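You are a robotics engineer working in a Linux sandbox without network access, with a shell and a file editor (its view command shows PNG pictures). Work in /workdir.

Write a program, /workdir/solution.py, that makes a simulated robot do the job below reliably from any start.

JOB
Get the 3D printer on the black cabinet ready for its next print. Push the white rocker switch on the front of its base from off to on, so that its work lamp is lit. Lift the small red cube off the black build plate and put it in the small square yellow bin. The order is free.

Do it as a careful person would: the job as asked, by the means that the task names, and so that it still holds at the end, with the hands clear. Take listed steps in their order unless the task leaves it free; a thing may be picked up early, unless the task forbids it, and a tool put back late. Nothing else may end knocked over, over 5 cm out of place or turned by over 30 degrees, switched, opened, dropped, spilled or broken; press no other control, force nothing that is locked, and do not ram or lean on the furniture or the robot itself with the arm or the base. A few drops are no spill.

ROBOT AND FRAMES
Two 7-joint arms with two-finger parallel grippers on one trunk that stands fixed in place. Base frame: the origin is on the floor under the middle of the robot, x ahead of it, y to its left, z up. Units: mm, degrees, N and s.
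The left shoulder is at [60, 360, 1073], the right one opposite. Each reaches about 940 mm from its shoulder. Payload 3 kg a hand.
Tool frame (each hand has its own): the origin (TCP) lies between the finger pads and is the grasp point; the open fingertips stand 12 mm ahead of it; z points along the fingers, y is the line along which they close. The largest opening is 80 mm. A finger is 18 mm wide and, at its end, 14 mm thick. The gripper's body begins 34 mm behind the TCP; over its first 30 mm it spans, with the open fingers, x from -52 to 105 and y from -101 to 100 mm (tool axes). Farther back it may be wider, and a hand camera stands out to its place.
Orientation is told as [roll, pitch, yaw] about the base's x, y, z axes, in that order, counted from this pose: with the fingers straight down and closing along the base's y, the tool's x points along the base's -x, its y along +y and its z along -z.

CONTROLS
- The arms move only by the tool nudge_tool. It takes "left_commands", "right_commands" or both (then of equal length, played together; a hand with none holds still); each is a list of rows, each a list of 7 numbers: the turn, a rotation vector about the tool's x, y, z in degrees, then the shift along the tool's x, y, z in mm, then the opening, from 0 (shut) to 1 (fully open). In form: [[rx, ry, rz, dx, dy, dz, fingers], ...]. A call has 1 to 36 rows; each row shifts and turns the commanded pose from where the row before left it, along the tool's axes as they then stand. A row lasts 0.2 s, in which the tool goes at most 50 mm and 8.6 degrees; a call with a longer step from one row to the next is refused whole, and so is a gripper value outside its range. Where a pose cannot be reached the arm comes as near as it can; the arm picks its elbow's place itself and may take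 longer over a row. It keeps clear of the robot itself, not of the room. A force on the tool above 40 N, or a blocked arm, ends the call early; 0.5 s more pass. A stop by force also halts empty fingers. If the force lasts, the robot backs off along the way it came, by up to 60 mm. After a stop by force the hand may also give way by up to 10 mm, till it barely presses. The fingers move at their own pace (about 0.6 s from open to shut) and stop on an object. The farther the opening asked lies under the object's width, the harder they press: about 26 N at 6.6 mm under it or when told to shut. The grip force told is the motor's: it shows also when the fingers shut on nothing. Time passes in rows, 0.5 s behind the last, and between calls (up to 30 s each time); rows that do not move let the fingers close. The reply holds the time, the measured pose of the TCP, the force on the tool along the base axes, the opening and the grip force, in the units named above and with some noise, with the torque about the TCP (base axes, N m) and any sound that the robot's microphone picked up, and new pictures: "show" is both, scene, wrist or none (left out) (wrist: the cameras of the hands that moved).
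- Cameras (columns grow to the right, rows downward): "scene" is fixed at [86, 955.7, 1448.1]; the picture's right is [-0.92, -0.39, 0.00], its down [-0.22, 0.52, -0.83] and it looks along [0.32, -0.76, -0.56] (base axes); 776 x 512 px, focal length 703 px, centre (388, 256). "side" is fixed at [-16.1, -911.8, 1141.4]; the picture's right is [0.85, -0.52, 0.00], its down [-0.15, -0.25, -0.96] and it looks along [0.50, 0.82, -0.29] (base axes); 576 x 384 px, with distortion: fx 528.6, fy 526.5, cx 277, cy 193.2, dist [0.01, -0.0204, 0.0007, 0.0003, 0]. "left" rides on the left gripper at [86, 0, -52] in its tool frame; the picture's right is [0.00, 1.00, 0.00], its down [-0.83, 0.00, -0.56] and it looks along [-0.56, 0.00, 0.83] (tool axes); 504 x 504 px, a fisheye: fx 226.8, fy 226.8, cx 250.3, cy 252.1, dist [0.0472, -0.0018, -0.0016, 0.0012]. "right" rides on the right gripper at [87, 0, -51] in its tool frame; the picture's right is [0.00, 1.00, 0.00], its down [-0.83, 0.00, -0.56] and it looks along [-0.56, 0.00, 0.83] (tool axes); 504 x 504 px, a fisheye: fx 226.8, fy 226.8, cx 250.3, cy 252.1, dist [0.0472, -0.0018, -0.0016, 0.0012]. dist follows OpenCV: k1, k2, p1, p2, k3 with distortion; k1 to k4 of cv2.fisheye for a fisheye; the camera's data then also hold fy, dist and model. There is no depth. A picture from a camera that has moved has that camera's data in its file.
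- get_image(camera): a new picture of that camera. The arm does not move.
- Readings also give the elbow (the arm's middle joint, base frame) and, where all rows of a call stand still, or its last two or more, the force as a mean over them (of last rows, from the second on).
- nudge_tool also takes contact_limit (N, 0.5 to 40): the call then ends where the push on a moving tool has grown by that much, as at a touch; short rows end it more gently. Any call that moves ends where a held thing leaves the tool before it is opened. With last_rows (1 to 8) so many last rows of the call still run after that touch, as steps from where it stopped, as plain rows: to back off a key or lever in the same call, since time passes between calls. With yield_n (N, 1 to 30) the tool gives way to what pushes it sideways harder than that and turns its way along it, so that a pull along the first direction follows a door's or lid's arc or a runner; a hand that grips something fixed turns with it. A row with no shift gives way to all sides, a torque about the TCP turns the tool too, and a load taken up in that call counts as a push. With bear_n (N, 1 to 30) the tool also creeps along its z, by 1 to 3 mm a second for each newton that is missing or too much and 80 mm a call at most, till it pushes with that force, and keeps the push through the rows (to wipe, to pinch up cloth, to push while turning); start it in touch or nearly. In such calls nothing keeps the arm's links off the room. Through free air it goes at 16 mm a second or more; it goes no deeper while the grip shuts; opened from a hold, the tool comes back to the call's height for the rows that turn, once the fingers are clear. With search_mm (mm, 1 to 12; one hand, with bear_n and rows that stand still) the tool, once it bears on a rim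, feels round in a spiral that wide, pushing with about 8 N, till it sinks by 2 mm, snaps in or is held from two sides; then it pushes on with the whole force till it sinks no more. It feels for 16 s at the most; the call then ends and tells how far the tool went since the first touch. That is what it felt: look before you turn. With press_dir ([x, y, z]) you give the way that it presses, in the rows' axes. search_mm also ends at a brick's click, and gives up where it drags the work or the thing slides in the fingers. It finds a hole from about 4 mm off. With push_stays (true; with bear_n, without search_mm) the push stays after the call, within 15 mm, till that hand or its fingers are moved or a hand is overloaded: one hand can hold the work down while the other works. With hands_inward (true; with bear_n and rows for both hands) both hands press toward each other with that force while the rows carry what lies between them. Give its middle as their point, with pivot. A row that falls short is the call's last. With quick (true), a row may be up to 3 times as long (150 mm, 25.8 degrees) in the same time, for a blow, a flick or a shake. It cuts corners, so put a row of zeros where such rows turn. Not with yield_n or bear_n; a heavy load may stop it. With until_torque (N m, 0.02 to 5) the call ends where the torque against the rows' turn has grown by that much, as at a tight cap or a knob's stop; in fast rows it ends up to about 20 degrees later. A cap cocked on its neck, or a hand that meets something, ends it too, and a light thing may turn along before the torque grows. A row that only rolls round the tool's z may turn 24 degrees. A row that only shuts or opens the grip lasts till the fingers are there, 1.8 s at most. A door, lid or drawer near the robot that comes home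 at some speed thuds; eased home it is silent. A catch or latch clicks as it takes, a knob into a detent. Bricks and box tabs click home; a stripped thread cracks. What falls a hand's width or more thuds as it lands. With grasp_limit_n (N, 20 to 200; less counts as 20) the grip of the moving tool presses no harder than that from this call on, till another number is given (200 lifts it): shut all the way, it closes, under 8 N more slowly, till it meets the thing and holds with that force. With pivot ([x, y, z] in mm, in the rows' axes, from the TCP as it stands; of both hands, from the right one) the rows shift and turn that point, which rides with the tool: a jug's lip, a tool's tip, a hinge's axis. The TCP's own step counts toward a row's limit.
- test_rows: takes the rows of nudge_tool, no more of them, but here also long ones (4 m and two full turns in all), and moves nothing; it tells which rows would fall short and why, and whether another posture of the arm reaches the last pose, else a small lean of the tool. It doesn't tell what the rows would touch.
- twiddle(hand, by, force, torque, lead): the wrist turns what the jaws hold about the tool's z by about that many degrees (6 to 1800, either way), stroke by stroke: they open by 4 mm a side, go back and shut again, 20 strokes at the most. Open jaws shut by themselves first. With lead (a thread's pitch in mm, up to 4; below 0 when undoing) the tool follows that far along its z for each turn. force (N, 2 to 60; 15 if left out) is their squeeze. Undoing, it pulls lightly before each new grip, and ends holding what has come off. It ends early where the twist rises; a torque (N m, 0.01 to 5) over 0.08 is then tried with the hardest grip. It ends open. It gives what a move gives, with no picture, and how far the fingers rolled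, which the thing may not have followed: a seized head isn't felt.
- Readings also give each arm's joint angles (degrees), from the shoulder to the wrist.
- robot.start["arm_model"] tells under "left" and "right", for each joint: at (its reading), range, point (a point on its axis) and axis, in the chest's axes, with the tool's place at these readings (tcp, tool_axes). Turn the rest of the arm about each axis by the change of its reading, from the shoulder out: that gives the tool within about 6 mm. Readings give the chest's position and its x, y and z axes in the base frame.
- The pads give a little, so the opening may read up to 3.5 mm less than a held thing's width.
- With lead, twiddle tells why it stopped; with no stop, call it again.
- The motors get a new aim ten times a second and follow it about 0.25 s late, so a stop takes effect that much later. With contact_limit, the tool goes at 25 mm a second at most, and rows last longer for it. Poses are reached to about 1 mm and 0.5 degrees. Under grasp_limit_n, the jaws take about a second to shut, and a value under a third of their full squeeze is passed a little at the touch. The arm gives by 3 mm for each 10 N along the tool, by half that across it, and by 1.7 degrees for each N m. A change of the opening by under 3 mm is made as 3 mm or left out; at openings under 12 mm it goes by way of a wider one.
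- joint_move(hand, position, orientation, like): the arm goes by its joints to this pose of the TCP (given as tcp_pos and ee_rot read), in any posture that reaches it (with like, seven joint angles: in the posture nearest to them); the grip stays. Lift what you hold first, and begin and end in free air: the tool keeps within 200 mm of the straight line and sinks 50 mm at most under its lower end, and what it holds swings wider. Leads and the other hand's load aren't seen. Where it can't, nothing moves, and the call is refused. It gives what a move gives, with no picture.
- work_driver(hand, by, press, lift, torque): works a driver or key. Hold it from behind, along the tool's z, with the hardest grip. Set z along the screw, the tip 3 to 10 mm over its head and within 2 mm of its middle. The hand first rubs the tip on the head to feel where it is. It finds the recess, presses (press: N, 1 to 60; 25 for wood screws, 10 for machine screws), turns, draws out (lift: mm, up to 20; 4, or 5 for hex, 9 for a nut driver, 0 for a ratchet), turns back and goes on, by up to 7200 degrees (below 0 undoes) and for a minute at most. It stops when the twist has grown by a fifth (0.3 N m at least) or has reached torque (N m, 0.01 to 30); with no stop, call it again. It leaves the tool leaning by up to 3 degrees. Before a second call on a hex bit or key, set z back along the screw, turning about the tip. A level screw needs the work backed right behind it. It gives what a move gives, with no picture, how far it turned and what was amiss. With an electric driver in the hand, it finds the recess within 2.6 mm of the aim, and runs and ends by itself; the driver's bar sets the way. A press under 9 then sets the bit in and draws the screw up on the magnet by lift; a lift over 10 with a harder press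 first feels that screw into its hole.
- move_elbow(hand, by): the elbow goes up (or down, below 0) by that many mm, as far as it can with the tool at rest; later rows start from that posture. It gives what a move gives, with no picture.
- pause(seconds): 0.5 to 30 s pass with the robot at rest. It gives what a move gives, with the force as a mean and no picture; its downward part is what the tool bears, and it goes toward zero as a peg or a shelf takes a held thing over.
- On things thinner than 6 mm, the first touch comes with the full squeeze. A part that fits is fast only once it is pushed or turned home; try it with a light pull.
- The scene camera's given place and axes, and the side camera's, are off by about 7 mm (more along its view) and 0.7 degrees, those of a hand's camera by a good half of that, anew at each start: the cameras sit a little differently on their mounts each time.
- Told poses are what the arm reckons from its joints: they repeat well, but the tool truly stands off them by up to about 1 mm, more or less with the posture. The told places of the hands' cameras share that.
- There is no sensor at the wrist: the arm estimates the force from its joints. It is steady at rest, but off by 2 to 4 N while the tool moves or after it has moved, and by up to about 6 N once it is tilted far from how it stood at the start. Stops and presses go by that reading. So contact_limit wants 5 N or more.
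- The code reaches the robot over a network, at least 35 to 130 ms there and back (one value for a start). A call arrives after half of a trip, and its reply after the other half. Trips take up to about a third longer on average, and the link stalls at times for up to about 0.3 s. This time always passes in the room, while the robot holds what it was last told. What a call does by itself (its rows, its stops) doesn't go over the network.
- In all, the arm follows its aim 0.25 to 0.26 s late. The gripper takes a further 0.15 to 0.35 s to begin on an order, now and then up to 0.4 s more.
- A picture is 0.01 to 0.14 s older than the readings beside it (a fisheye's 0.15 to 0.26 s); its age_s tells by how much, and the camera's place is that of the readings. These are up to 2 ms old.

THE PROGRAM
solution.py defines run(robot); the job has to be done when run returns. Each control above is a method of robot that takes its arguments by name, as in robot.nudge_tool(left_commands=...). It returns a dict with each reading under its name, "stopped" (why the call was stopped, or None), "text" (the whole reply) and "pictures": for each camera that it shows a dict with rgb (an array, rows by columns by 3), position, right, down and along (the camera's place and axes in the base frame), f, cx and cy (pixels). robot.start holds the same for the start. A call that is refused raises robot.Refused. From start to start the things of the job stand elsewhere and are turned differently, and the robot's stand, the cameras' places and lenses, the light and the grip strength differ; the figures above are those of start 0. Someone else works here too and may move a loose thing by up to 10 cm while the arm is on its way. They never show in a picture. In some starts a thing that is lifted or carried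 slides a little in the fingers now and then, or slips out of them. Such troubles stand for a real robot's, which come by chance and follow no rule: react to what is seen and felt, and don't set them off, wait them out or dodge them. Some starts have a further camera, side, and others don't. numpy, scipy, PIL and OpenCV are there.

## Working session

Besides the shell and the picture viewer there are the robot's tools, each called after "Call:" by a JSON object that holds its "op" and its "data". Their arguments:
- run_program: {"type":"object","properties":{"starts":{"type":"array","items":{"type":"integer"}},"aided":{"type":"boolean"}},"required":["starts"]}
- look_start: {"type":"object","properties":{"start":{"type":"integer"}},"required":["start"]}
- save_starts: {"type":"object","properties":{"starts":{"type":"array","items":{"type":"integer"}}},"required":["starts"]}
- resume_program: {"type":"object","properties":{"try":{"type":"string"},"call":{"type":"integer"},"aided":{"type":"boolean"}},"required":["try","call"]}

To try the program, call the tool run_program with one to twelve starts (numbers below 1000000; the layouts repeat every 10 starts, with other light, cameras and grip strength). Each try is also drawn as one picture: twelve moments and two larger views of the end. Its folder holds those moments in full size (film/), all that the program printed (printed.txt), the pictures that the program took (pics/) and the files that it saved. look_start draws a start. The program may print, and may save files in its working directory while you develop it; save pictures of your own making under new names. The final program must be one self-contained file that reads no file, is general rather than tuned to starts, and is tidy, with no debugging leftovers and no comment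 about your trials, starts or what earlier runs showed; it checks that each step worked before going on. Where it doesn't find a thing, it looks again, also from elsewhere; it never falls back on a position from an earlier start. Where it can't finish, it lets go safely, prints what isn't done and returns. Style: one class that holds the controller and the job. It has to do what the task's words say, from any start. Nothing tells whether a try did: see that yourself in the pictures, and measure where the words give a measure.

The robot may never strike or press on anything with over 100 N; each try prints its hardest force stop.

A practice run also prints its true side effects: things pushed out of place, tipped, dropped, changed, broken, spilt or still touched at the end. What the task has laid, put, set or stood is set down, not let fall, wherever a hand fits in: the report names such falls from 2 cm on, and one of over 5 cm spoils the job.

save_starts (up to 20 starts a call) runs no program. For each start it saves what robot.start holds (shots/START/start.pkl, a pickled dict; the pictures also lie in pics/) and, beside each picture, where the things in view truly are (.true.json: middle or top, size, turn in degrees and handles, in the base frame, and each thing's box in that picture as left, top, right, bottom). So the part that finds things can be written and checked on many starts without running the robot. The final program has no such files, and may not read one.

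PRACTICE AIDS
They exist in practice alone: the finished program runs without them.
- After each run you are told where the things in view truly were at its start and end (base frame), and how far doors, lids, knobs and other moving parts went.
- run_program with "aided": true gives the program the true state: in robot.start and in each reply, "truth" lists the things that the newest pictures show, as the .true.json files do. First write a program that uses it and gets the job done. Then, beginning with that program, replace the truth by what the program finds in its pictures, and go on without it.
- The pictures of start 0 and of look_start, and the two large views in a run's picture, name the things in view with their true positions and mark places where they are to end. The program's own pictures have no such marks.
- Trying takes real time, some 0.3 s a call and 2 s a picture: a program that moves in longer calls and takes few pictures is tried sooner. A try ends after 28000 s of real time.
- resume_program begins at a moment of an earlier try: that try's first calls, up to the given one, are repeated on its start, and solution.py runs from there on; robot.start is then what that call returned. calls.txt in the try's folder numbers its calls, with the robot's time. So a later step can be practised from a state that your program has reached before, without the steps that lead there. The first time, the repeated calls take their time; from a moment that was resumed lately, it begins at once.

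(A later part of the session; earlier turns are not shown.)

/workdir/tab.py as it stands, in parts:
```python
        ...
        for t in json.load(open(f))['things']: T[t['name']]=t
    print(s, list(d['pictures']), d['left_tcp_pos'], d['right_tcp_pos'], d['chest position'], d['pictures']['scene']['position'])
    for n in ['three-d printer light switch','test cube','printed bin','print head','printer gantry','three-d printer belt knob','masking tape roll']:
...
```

View /workdir/v/m_scene.png

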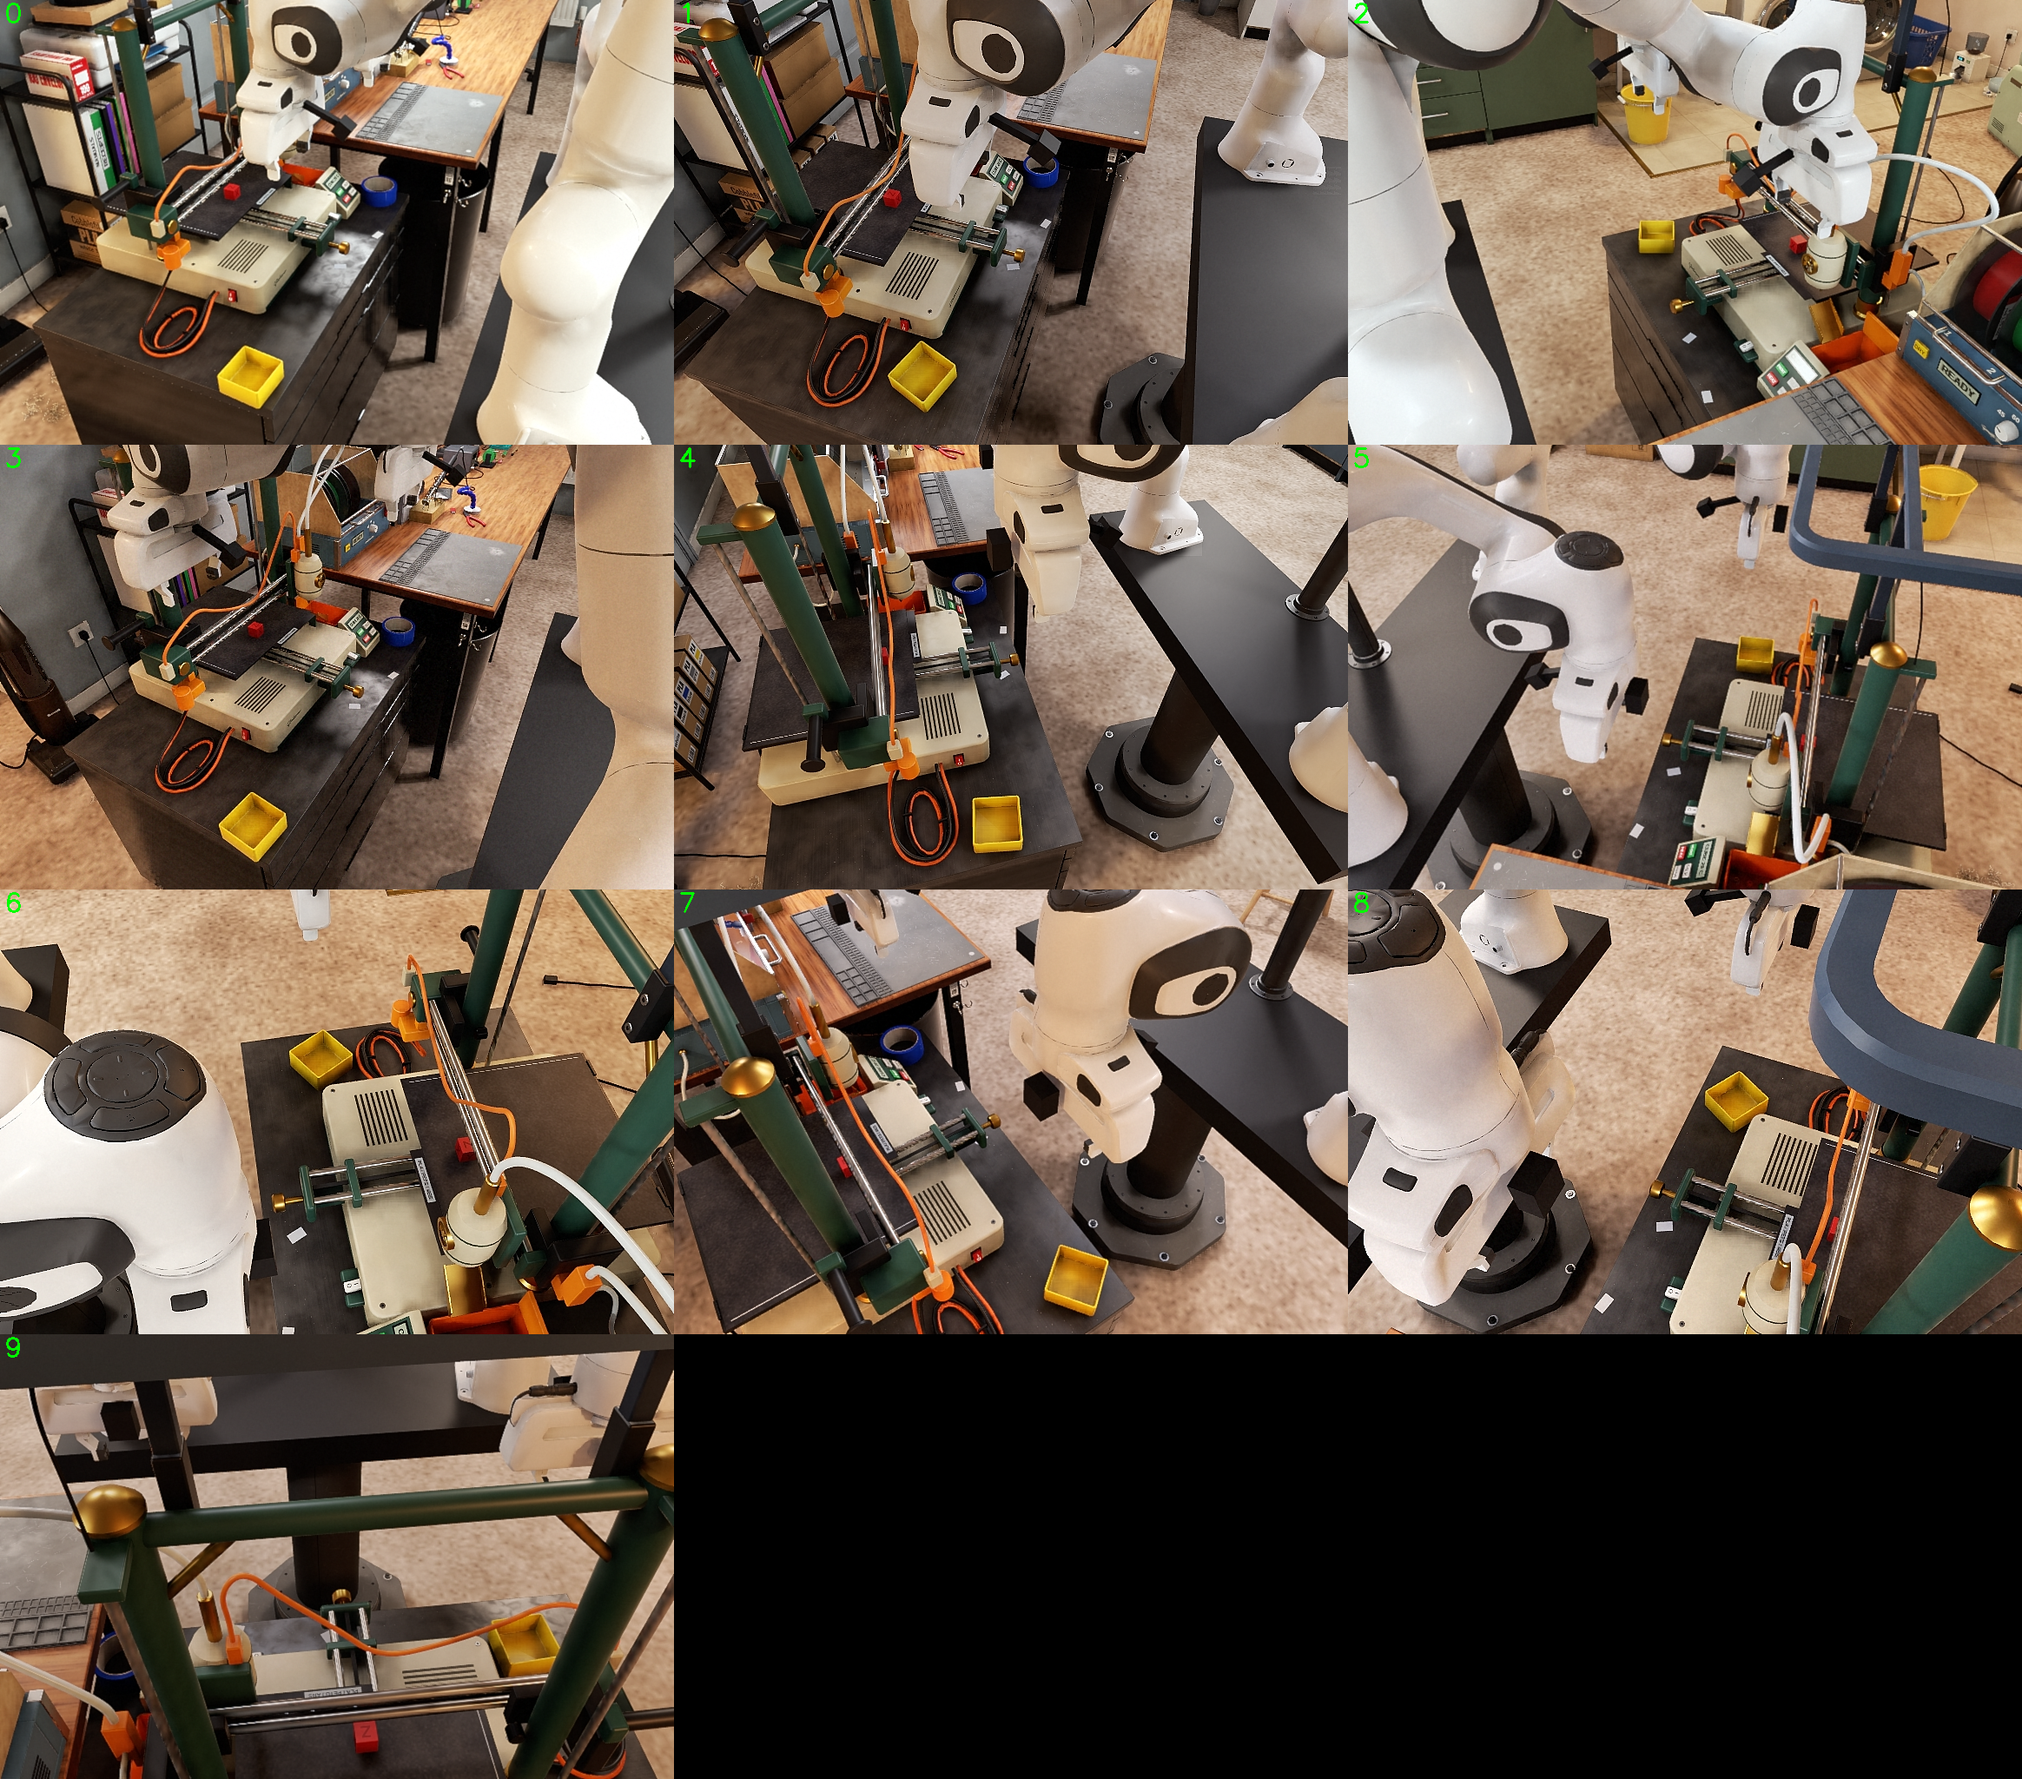

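View /workdir/v/m_right.png

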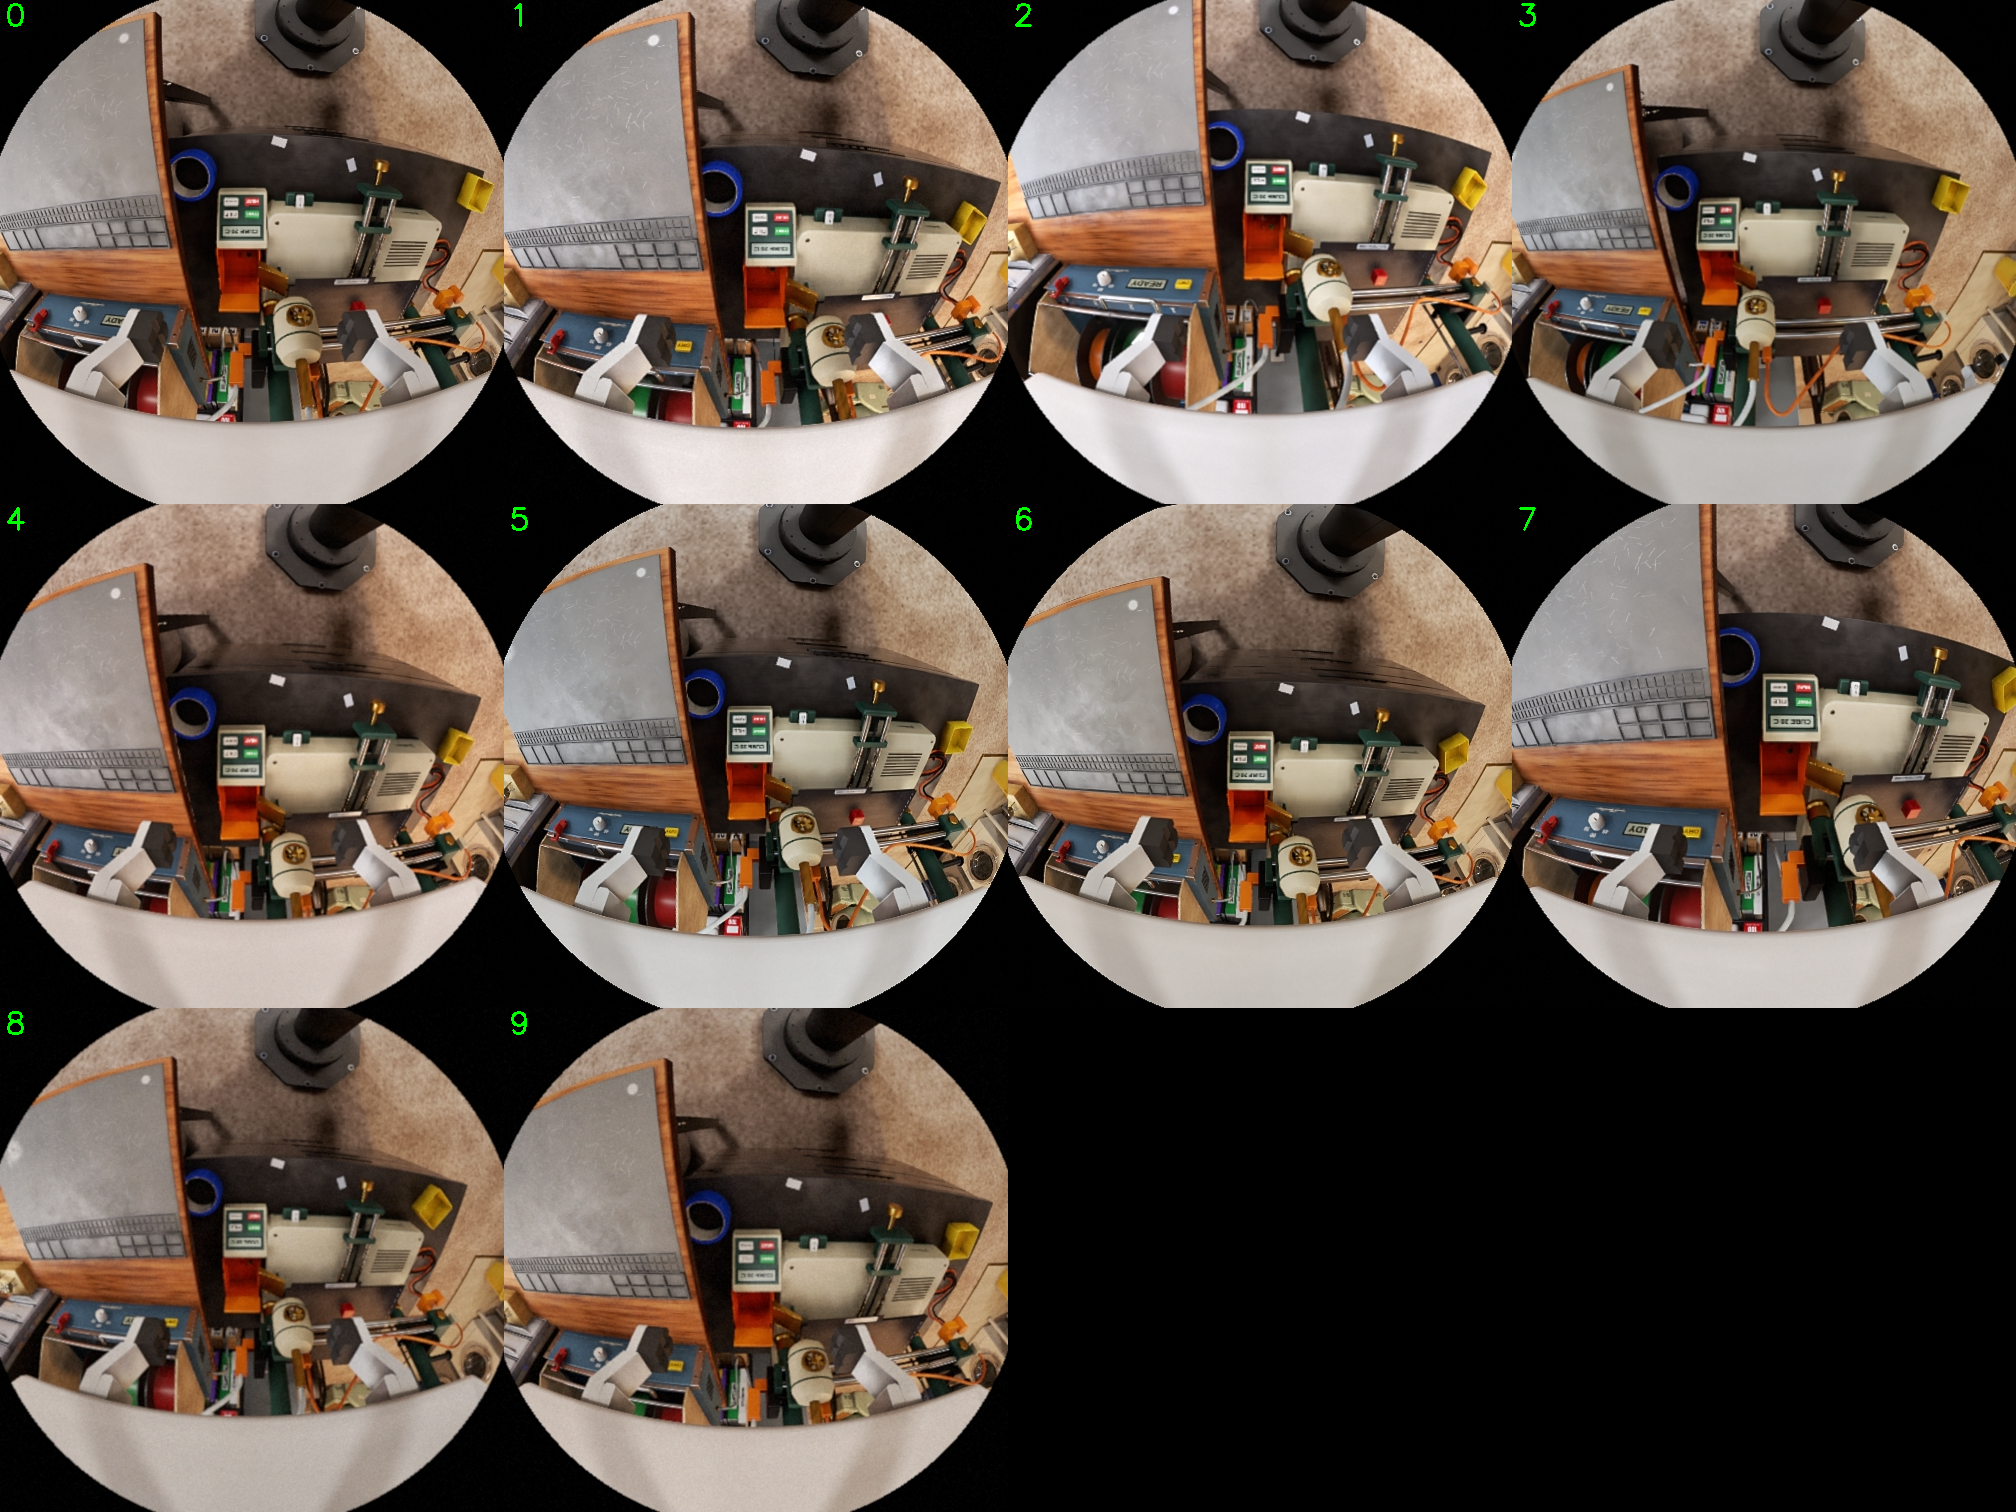

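View /workdir/v/m_left.png

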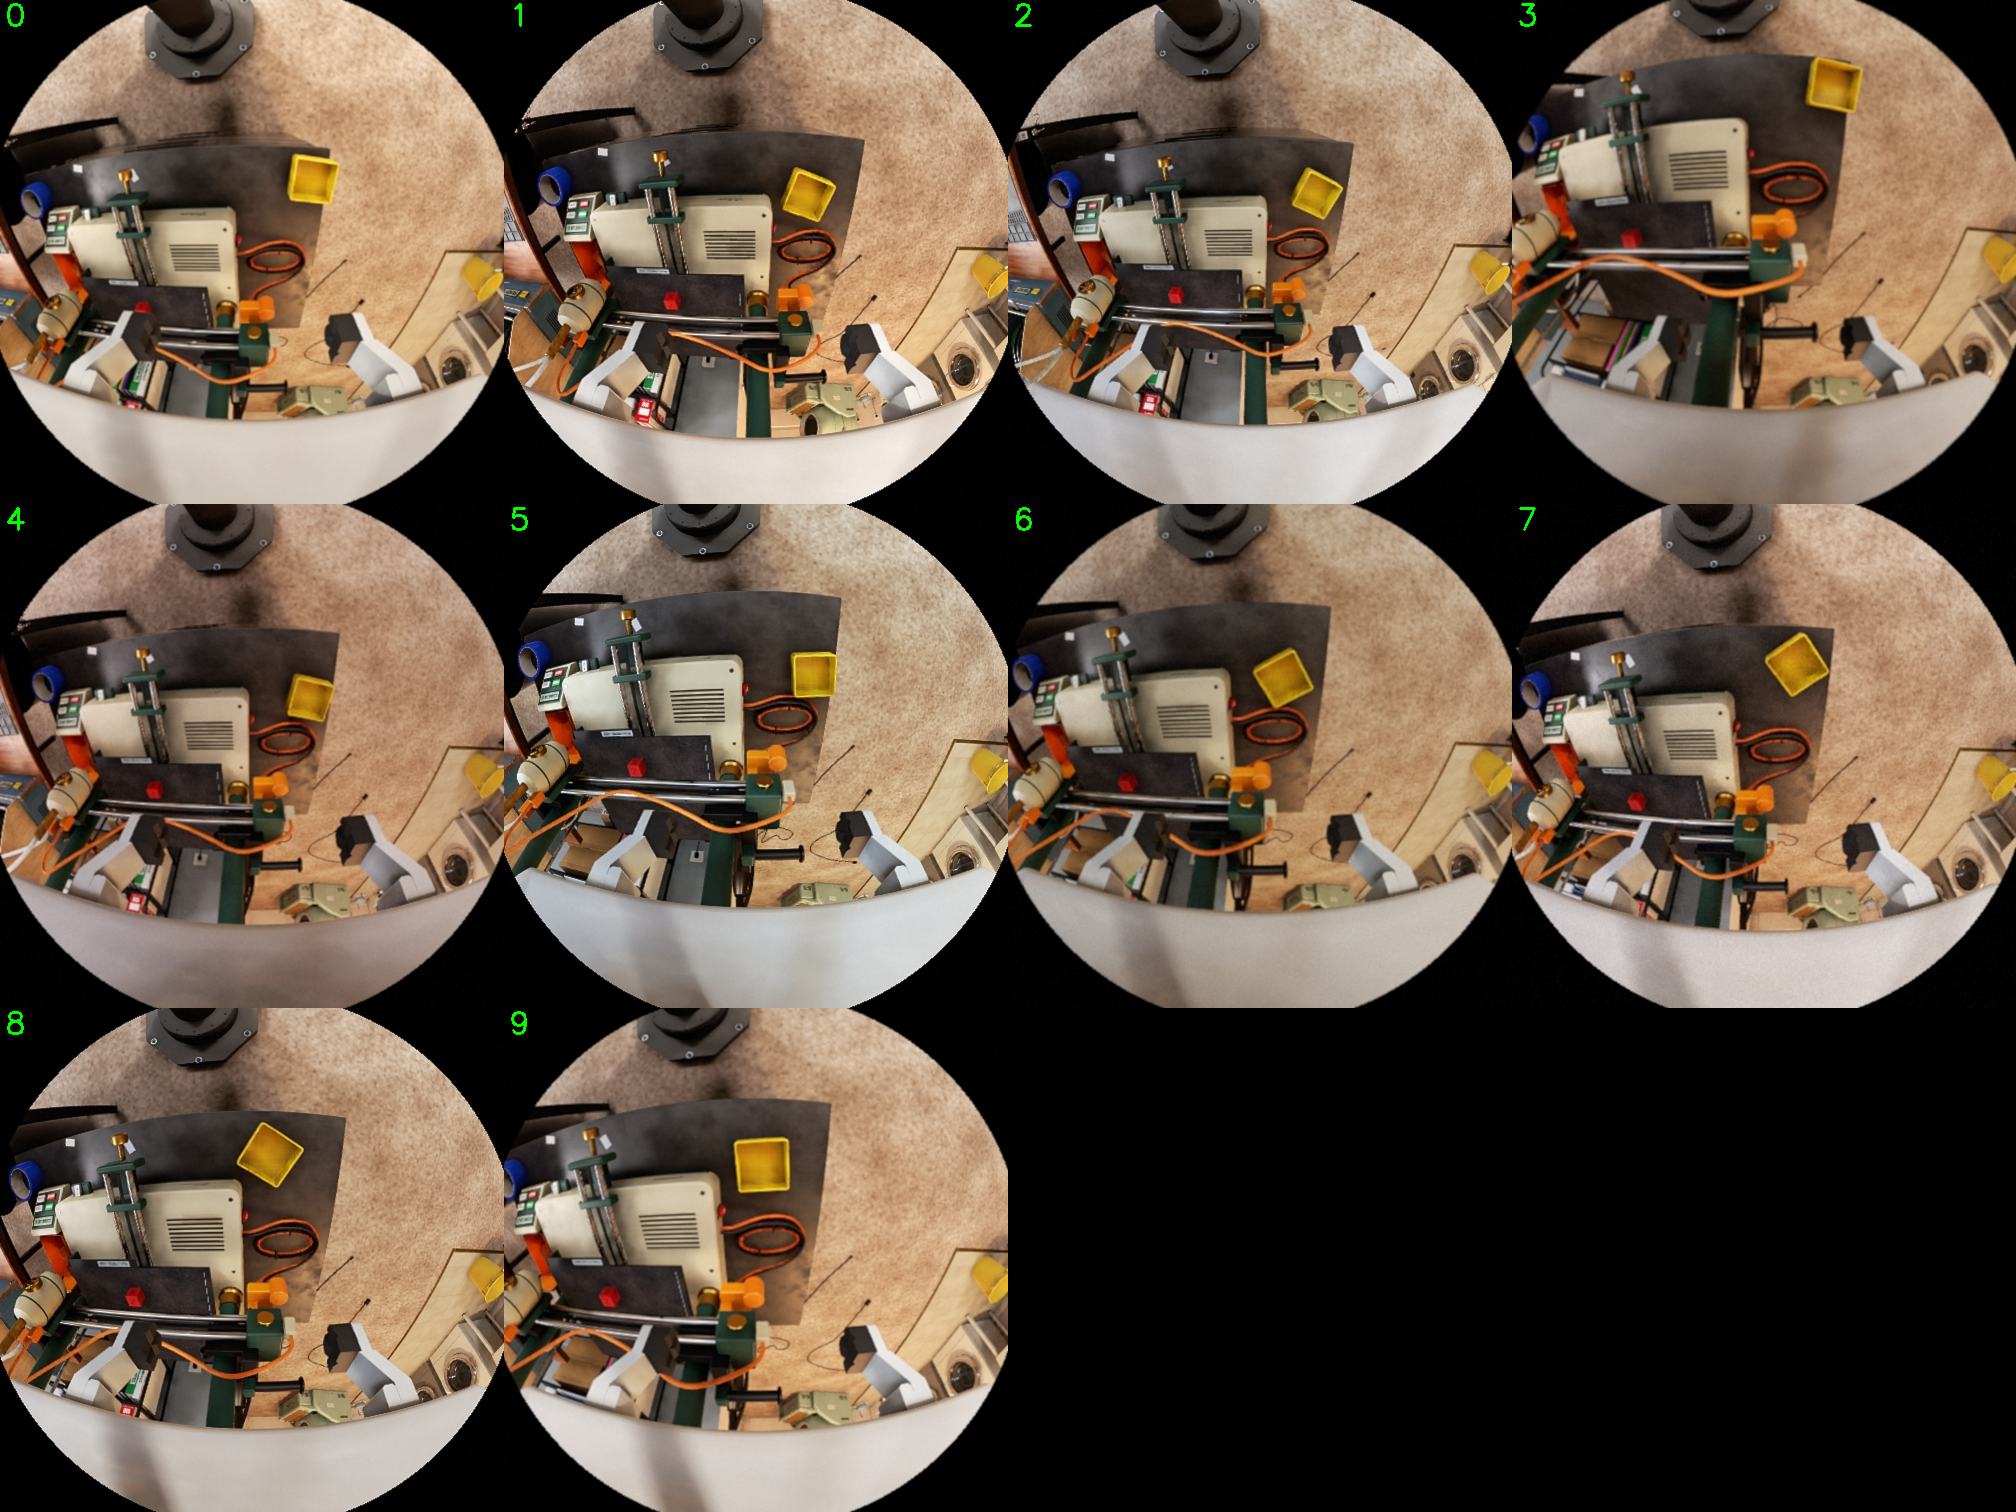

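```bash
cd /workdir; python3 - <<'E'
import json,glob
seen={}
for s in range(20):
    T={}
    for f in glob.glob(f'shots/{s}/pics/*.true.json'):
        for t in json.load(open(f))['things']: T[t['name']]=t
    oy=T['test cube']['centre'][1]
    for n,t in T.items():
        if n not in seen:
            seen[n]=1; print(s,oy,{k:v for k,v in t.items() if k!='box'})
E
cat > geo.py <<'E'
import numpy as np, cv2, pickle
def load(s): return pickle.load(open(f'shots/{s}/start.pkl','rb'))
def proj(c,P):
    P=np.atleast_2d(np.array(P,float))-c['position']
    X=np.stack([P@c['right'],P@c['down'],P@c['along']],1)
    fx=c['f'];fy=c.get('fy',fx)
    if c.get('model')=='fisheye':
        r=np.hypot(X[:,0],X[:,1]);th=np.arctan2(r,X[:,2]);k=c['dist']
        d=th*(1+k[0]*th**2+k[1]*th**4+k[2]*th**6+k[3]*th**8)
        s=d/np.maximum(r,1e-9)
        return np.stack([c['cx']+fx*X[:,0]*s,c['cy']+fy*X[:,1]*s],1)
    x=X[:,0]/X[:,2];y=X[:,1]/X[:,2]
    if 'dist' in c:
        k1,k2,p1,p2,k3=c['dist'];r2=x*x+y*y;f=1+k1*r2+k2*r2**2+k3*r2**3
        x,y=x*f+2*p1*x*y+p2*(r2+2*x*x),y*f+p1*(r2+2*y*y)+2*p2*x*y
    return np.stack([c['cx']+fx*x,c['cy']+fy*y],1)
def rays(c,uv):
    uv=np.atleast_2d(np.array(uv,float));fx=c['f'];fy=c.get('fy',fx)
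    x=(uv[:,0]-c['cx'])/fx;y=(uv[:,1]-c['cy'])/fy
    if c.get('model')=='fisheye':
        d=np.hypot(x,y);th=d.copy();k=c['dist']
        for _ in range(20): th=d/(1+k[0]*th**2+k[1]*th**4+k[2]*th**6+k[3]*th**8)
        s=np.sin(th)/np.maximum(d,1e-9);X=np.stack([x*s,y*s,np.cos(th)],1)
    else:
        X=np.stack([x,y,np.ones_like(x)],1);X/=np.linalg.norm(X,axis=1)[:,None]
    return X@np.array([c['right'],c['down'],c['along']])
def onz(c,uv,z):
    d=rays(c,uv);return c['position']+d*((z-c['position'][2])/d[:,2])[:,None]
E
python3 - <<'E'
import sys; sys.path.insert(0,'/workdir')
from geo import *
import os; os.chdir('/workdir')
ims=[]
for s in [0,1,2,3,4,5,6,7,8,9,11,13]:
    im=load(s)['pictures']['side']['rgb'][:,:,::-1].copy(); cv2.putText(im,str(s),(5,25),0,1,(0,255,0),2); ims.append(im)
cv2.imwrite('v/m_side.png',np.vstack([np.hstack(ims[i:i+3]) for i in range(0,12,3)]))
E
```

```text
0 -20.0 {'name': 'three-d printer light switch', 'centre': [575.0, -150.0, 651.0], 'handles': [[575.0, -150.0, 655.0]], 'moves': 'turns', 'axis': [0.0, 1.0, 0.0], 'pivot': [576.0, -150.0, 648.0], 'now': -12.0, 'shut_open': [-12.0, 12.0]}
0 -20.0 {'name': 'test cube', 'centre': [763.0, -20.0, 747.0], 'size': [25.0, 25.0, 25.0], 'yaw': -90.0, 'tilt': 0, 'foot_top_z': [734.0, 759.0]}
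0 -20.0 {'name': 'printed bin', 'centre': [523.0, 334.0, 620.0], 'size': [84.0, 84.0, 40.0], 'yaw': 85.0, 'tilt': 0, 'foot_top_z': [600.0, 640.0]}
0 -20.0 {'name': 'filament feed tube', 'centre': [744.0, -302.0, 1018.0], 'corners': [[751.0, -417.0, 1052.0], [705.0, -172.0, 948.0], [705.0, -172.0, 948.0], [745.0, -418.0, 1071.0]], 'top_z': 1093.0}
0 -20.0 {'name': 'print head', 'centre': [716.0, -170.0, 831.0], 'moves': 'slides', 'axis': [0.0, 1.0, 0.0], 'now': -0.0, 'shut_open': [-14.0, 280.0]}
0 -20.0 {'name': 'print head cable', 'centre': [727.0, 25.0, 905.0], 'corners': [[726.0, -152.0, 953.0], [740.0, 253.0, 842.0], [739.0, 253.0, 855.0], [726.0, -152.0, 953.0]], 'top_z': 993.0}
0 -20.0 {'name': 'filament dryer dry button', 'centre': [721.0, -397.0, 812.0], 'handles': [[719.0, -397.0, 812.0]], 'moves': 'slides', 'axis': [1.0, 0.0, 0.0], 'now': -0.0, 'shut_open': [0.0, 3.0]}
0 -20.0 {'name': 'three-d printer print button', 'centre': [596.0, -236.0, 665.0], 'handles': [[595.0, -236.0, 667.0]], 'moves': 'slides', 'axis': [0.65, 0.0, -0.76], 'now': -0.0, 'shut_open': [0.0, 3.0]}
0 -20.0 {'name': 'three-d printer file button', 'centre': [596.0, -274.0, 665.0], 'handles': [[595.0, -274.0, 667.0]], 'moves': 'slides', 'axis': [0.65, 0.0, -0.76], 'now': -0.0, 'shut_open': [0.0, 3.0]}
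0 -20.0 {'name': 'three-d printer heat button', 'centre': [578.0, -236.0, 649.0], 'handles': [[577.0, -236.0, 651.0]], 'moves': 'slides', 'axis': [0.65, 0.0, -0.76], 'now': -0.0, 'shut_open': [0.0, 3.0]}
0 -20.0 {'name': 'three-d printer purge button', 'centre': [578.0, -274.0, 649.0], 'handles': [[577.0, -274.0, 651.0]], 'moves': 'slides', 'axis': [0.65, 0.0, -0.76], 'now': -0.0, 'shut_open': [0.0, 3.0]}
0 -20.0 {'name': 'masking tape roll', 'centre': [533.0, -350.0, 620.0], 'size': [92.0, 88.0, 40.0], 'yaw': 60.0, 'tilt': 0, 'foot_top_z': [600.0, 640.0]}
0 -20.0 {'name': 'printer gantry', 'centre': [787.0, 58.0, 814.0], 'moves': 'slides', 'axis': [0.0, 0.0, 1.0], 'now': -0.0, 'shut_open': [-16.0, 240.0]}
0 -20.0 {'name': 'three-d printer belt knob', 'centre': [491.0, -16.0, 672.0], 'handles': [[489.0, -16.0, 672.0]], 'moves': 'turns', 'axis': [1.0, 0.0, 0.0], 'pivot': [500.0, -16.0, 672.0], 'now': 135.0, 'shut_open': [0.0, 270.0]}
0 -20.0 {'name': 'tape scrap', 'centre': [476.0, -187.0, 600.0], 'size': [16.0, 26.0, 0.0], 'yaw': -15.0, 'tilt': 0, 'foot_top_z': [600.0, 600.0]}
0 -20.0 {'name': 'three-d printer power switch', 'centre': [650.0, 186.0, 646.0], 'handles': [[650.0, 190.0, 646.0]], 'moves': 'turns', 'axis': [1.0, 0.0, 0.0], 'pivot': [650.0, 183.0, 645.0], 'now': 12.0, 'shut_open': [-12.0, 12.0]}
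1 30.0 {'name': 'soldering mat', 'centre': [455.0, -508.0, 763.0], 'size': [405.0, 305.0, 6.0], 'yaw': -89.0, 'tilt': 0, 'foot_top_z': [760.0, 766.0]}
1 30.0 {'name': 'magnetic hook', 'centre': [327.0, -380.0, 651.0], 'size': [18.0, 26.0, 36.0], 'yaw': -90.0, 'tilt': 90, 'foot_top_z': [638.0, 664.0]}
2 30.0 {'name': 'filament spool', 'centre': [885.0, -362.0, 879.0], 'size': [200.0, 200.0, 64.0], 'yaw': -172.0, 'tilt': 90, 'foot_top_z': [779.0, 979.0]}
2 30.0 {'name': 'filament dryer heat dial', 'centre': [716.0, -507.0, 812.0], 'handles': [[712.0, -507.0, 812.0]], 'moves': 'turns', 'axis': [1.0, 0.0, 0.0], 'pivot': [725.0, -507.0, 812.0], 'now': 0.0, 'shut_open': [0.0, 120.0]}
3 -70.0 {'name': 'black camera lead', 'centre': [734.0, 219.0, 642.0], 'corners': [[767.0, 176.0, 687.0], [756.0, 282.0, 617.0], [699.0, 276.0, 615.0], [694.0, 131.0, 640.0]], 'top_z': 742.0}
3 -70.0 {'name': 'orange camera lead', 'centre': [733.0, 217.0, 634.0], 'corners': [[773.0, 165.0, 683.0], [763.0, 284.0, 603.0], [687.0, 273.0, 604.0], [685.0, 131.0, 640.0]], 'top_z': 742.0}
3 -70.0 {'name': 'build plate', 'centre': [844.0, -70.0, 733.0], 'size': [298.0, 316.0, 2.0], 'yaw': -90.0, 'tilt': 0, 'foot_top_z': [733.0, 734.0]}
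3 -70.0 {'name': 'tied coil of cable', 'centre': [729.0, 222.0, 607.0], 'size': [138.0, 72.0, 14.0], 'yaw': -86.0, 'tilt': 0, 'foot_top_z': [600.0, 614.0]}
3 -70.0 {'name': 'print bed', 'centre': [857.0, -69.0, 725.0], 'moves': 'slides', 'axis': [-1.0, 0.0, 0.0], 'now': 0.0, 'shut_open': [0.0, 270.0]}
7 -70.0 {'name': 'purge bin', 'centre': [725.0, -312.0, 660.0], 'size': [85.0, 130.0, 120.0], 'yaw': -90.0, 'tilt': 0, 'foot_top_z': [600.0, 720.0]}
12 30.0 {'name': 'filament supply tube', 'centre': [896.0, -244.0, 753.0], 'corners': [[958.0, -259.0, 737.0], [800.0, -212.0, 835.0], [800.0, -212.0, 835.0], [920.0, -294.0, 815.0]], 'top_z': 835.0}
```

View /workdir/v/m_side.png

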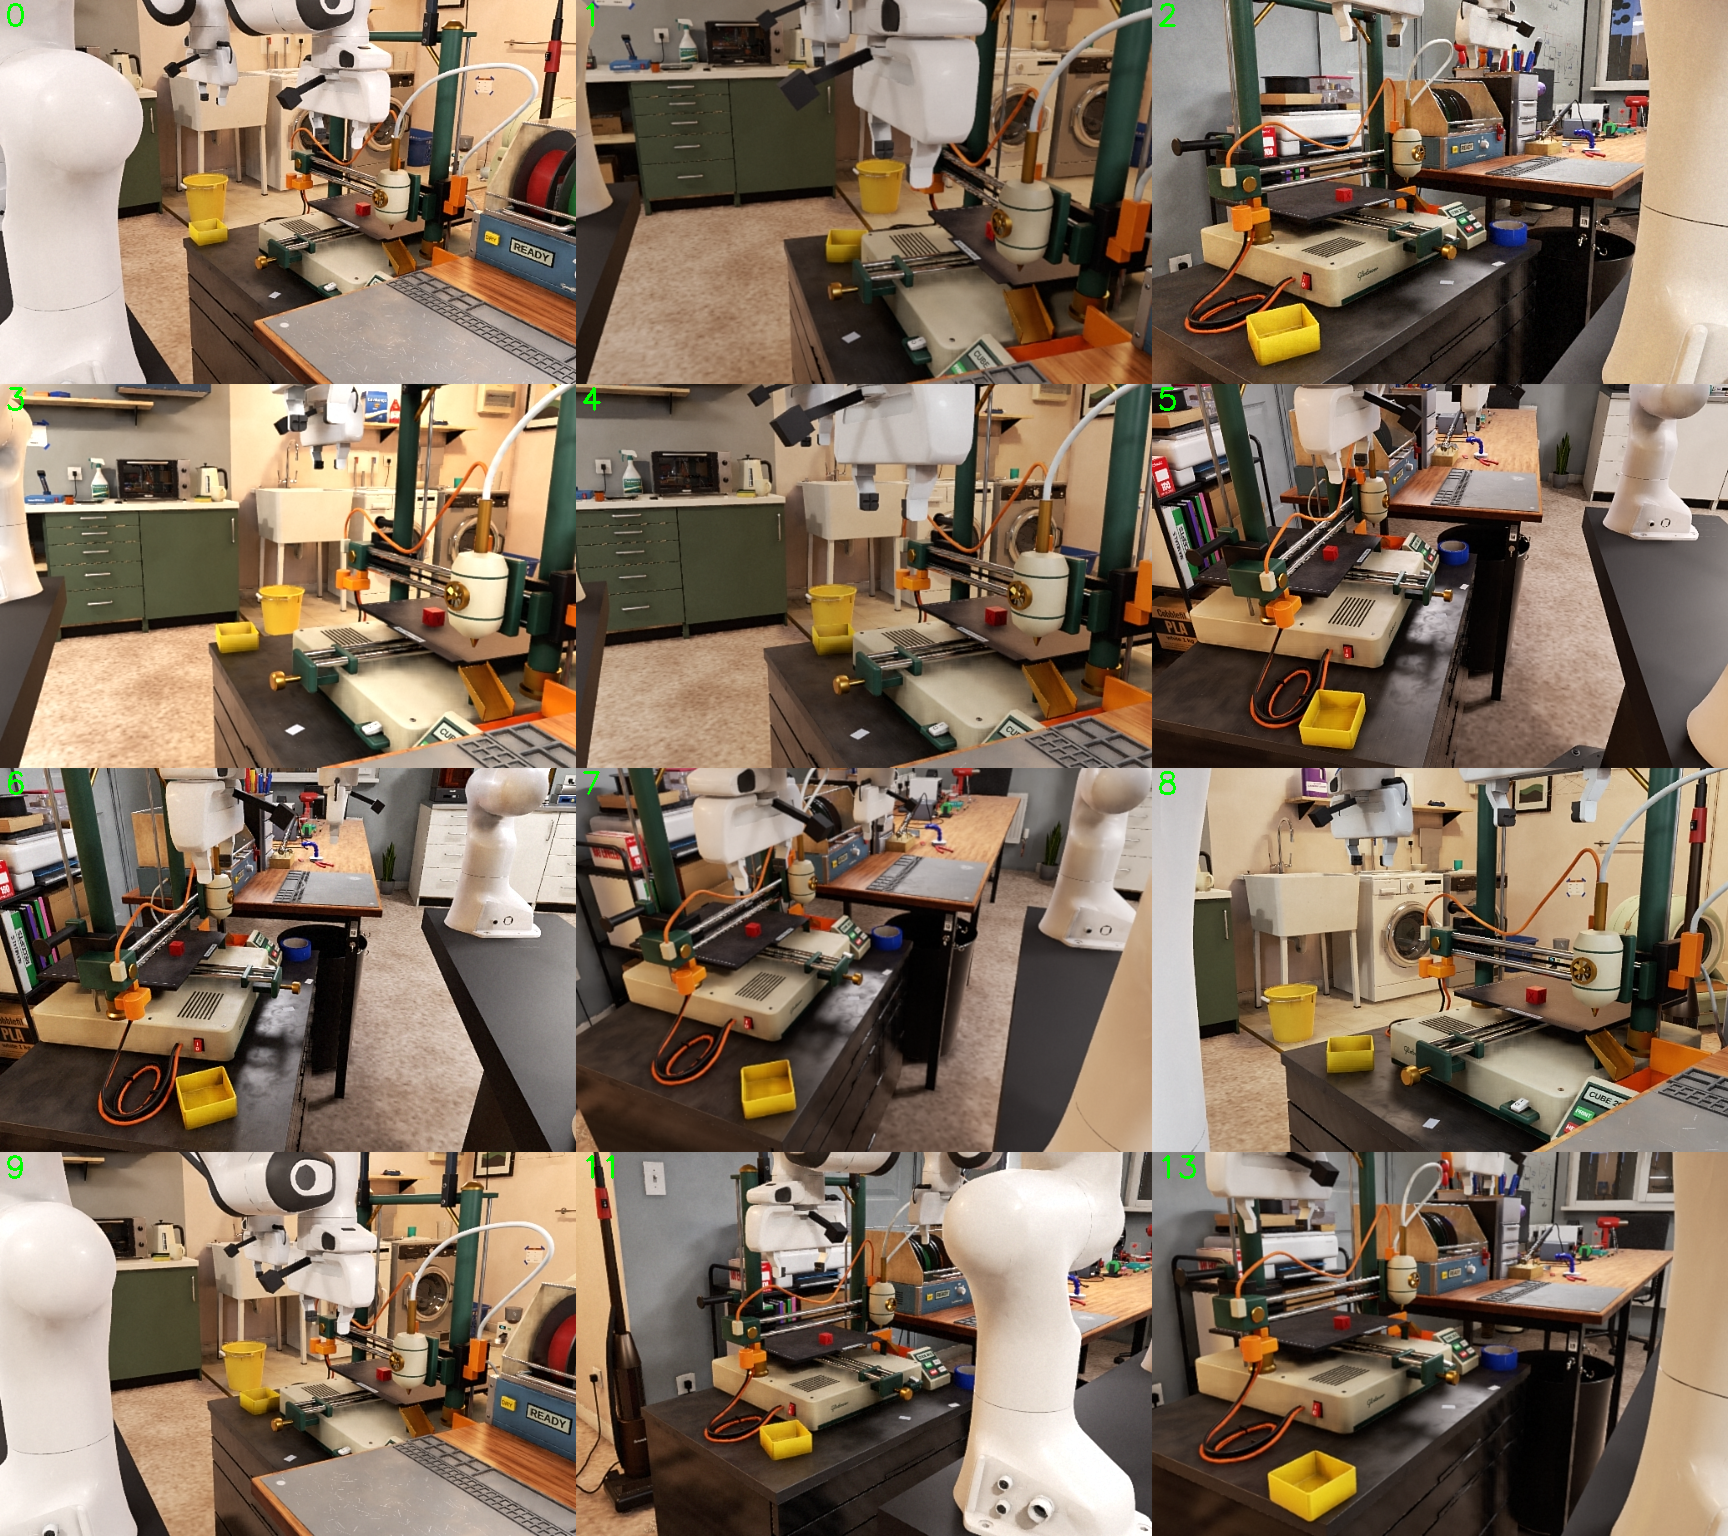

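```bash
cd /workdir; cat > base_ctl.py <<'E'
import numpy as np, cv2, pickle
from scipy.spatial.transform import Rotation as Rot
DOWN = np.diag([-1.0, 1.0, -1.0])
def ori(tilt=0, yaw=0, roll=0):
    return Rot.from_euler('xyz', [roll, -tilt, yaw], degrees=True).as_matrix() @ DOWN
class C:
    def __init__(s, robot):
        s.r = robot; s.st = dict(robot.start); s.grip = {h: s.st[h+'_finger_gap']/80 for h in ('left','right')}; s.n=0
    def pose(s, h):
        return np.array(s.st[h+'_tcp_pos'], float), Rot.from_euler('xyz', s.st[h+'_ee_rot'], degrees=True).as_matrix() @ DOWN
    def rows(s, h, way, step=35, turn=7, grip=None):
        p, R = s.pose(h); out = []
        if grip is not None: s.grip[h] = grip
        for q, Q in way:
            q = np.array(q, float); rv = Rot.from_matrix(R.T @ Q).as_rotvec(degrees=True)
            n = int(max(1, np.ceil(np.linalg.norm(q-p)/step), np.ceil(np.linalg.norm(rv)/turn)))
            d = Rot.from_rotvec(rv/n, degrees=True).as_matrix()
            for i in range(n):
                out.append([*map(float, rv/n), *map(float, R.T @ (q-p)/n), float(min(1,s.grip[h]))]); R = R @ d
            p = q
        return out
    def go(s, h, way, step=35, turn=7, grip=None, **kw):
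        rows = s.rows(h, way, step, turn, grip)
        for i in range(0, len(rows), 36):
            r = s.r.nudge_tool(**{h+'_commands': rows[i:i+36]}, **kw); s.st.update(r)
            if r['stopped']: break
        p, R = s.pose(h)
        print(h, 'to', np.round(way[-1][0],1), 'at', p, s.st[h+'_ee_rot'], 'F', s.st[h+'_contact_force'], 'gap', s.st[h+'_finger_gap'], 'J', s.st[h+'_joint angles'], 'stop', r['stopped'])
        return r
    def pic(s, cam, name=None):
        r = s.r.get_image(camera=cam); c = r['pictures'][cam]
        s.n += 1
        pickle.dump(c, open(f'p_{name or s.n}.pkl', 'wb')); return c
    def truth(s):
        return {t['name']: t for t in (s.r.start['truth']['things'] if isinstance(s.r.start['truth'], dict) else s.r.start['truth'])}
E
cat base_ctl.py > solution.py; cat >> solution.py <<'E'
def run(robot):
    c = C(robot)
    print(type(robot.start['truth']), str(robot.start['truth'])[:300])
    cy = -20
    c.go('right', [([450,-150,900], ori())]); c.pic('right','r1')
    c.go('right', [([560,-150,800], ori())]); c.pic('right','r2')
    c.go('right', [([570,-150,720], ori())]); c.pic('right','r3')
    r=c.go('right', [([570,-150,690], ori())], grip=0); print(r['text']); c.pic('right','r4'); c.pic('scene','s1'); c.pic('side','s2')
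    c.go('right', [([520,-150,850], ori()), ([450,-250,1000], ori())], grip=1)
    c.go('left', [([520,cy,950], ori(20))]); c.pic('left','l1')
    c.go('left', [([560,cy,850], ori(40))]); c.pic('left','l2')
    c.go('left', [([640,cy,840], ori(40))]); c.pic('left','l3'); c.pic('side','s3'); c.pic('scene','s4')
    c.go('left', [([600,cy,850], ori(70))]); c.pic('left','l4')
    c.go('left', [([600,cy,1000], ori(50))]); c.pic('left','l5')
    c.go('left', [([500,cy+50,1000], ori(90))]); c.pic('left','l6')
    c.pic('right','r5')
E
```

```text
(no output)
```

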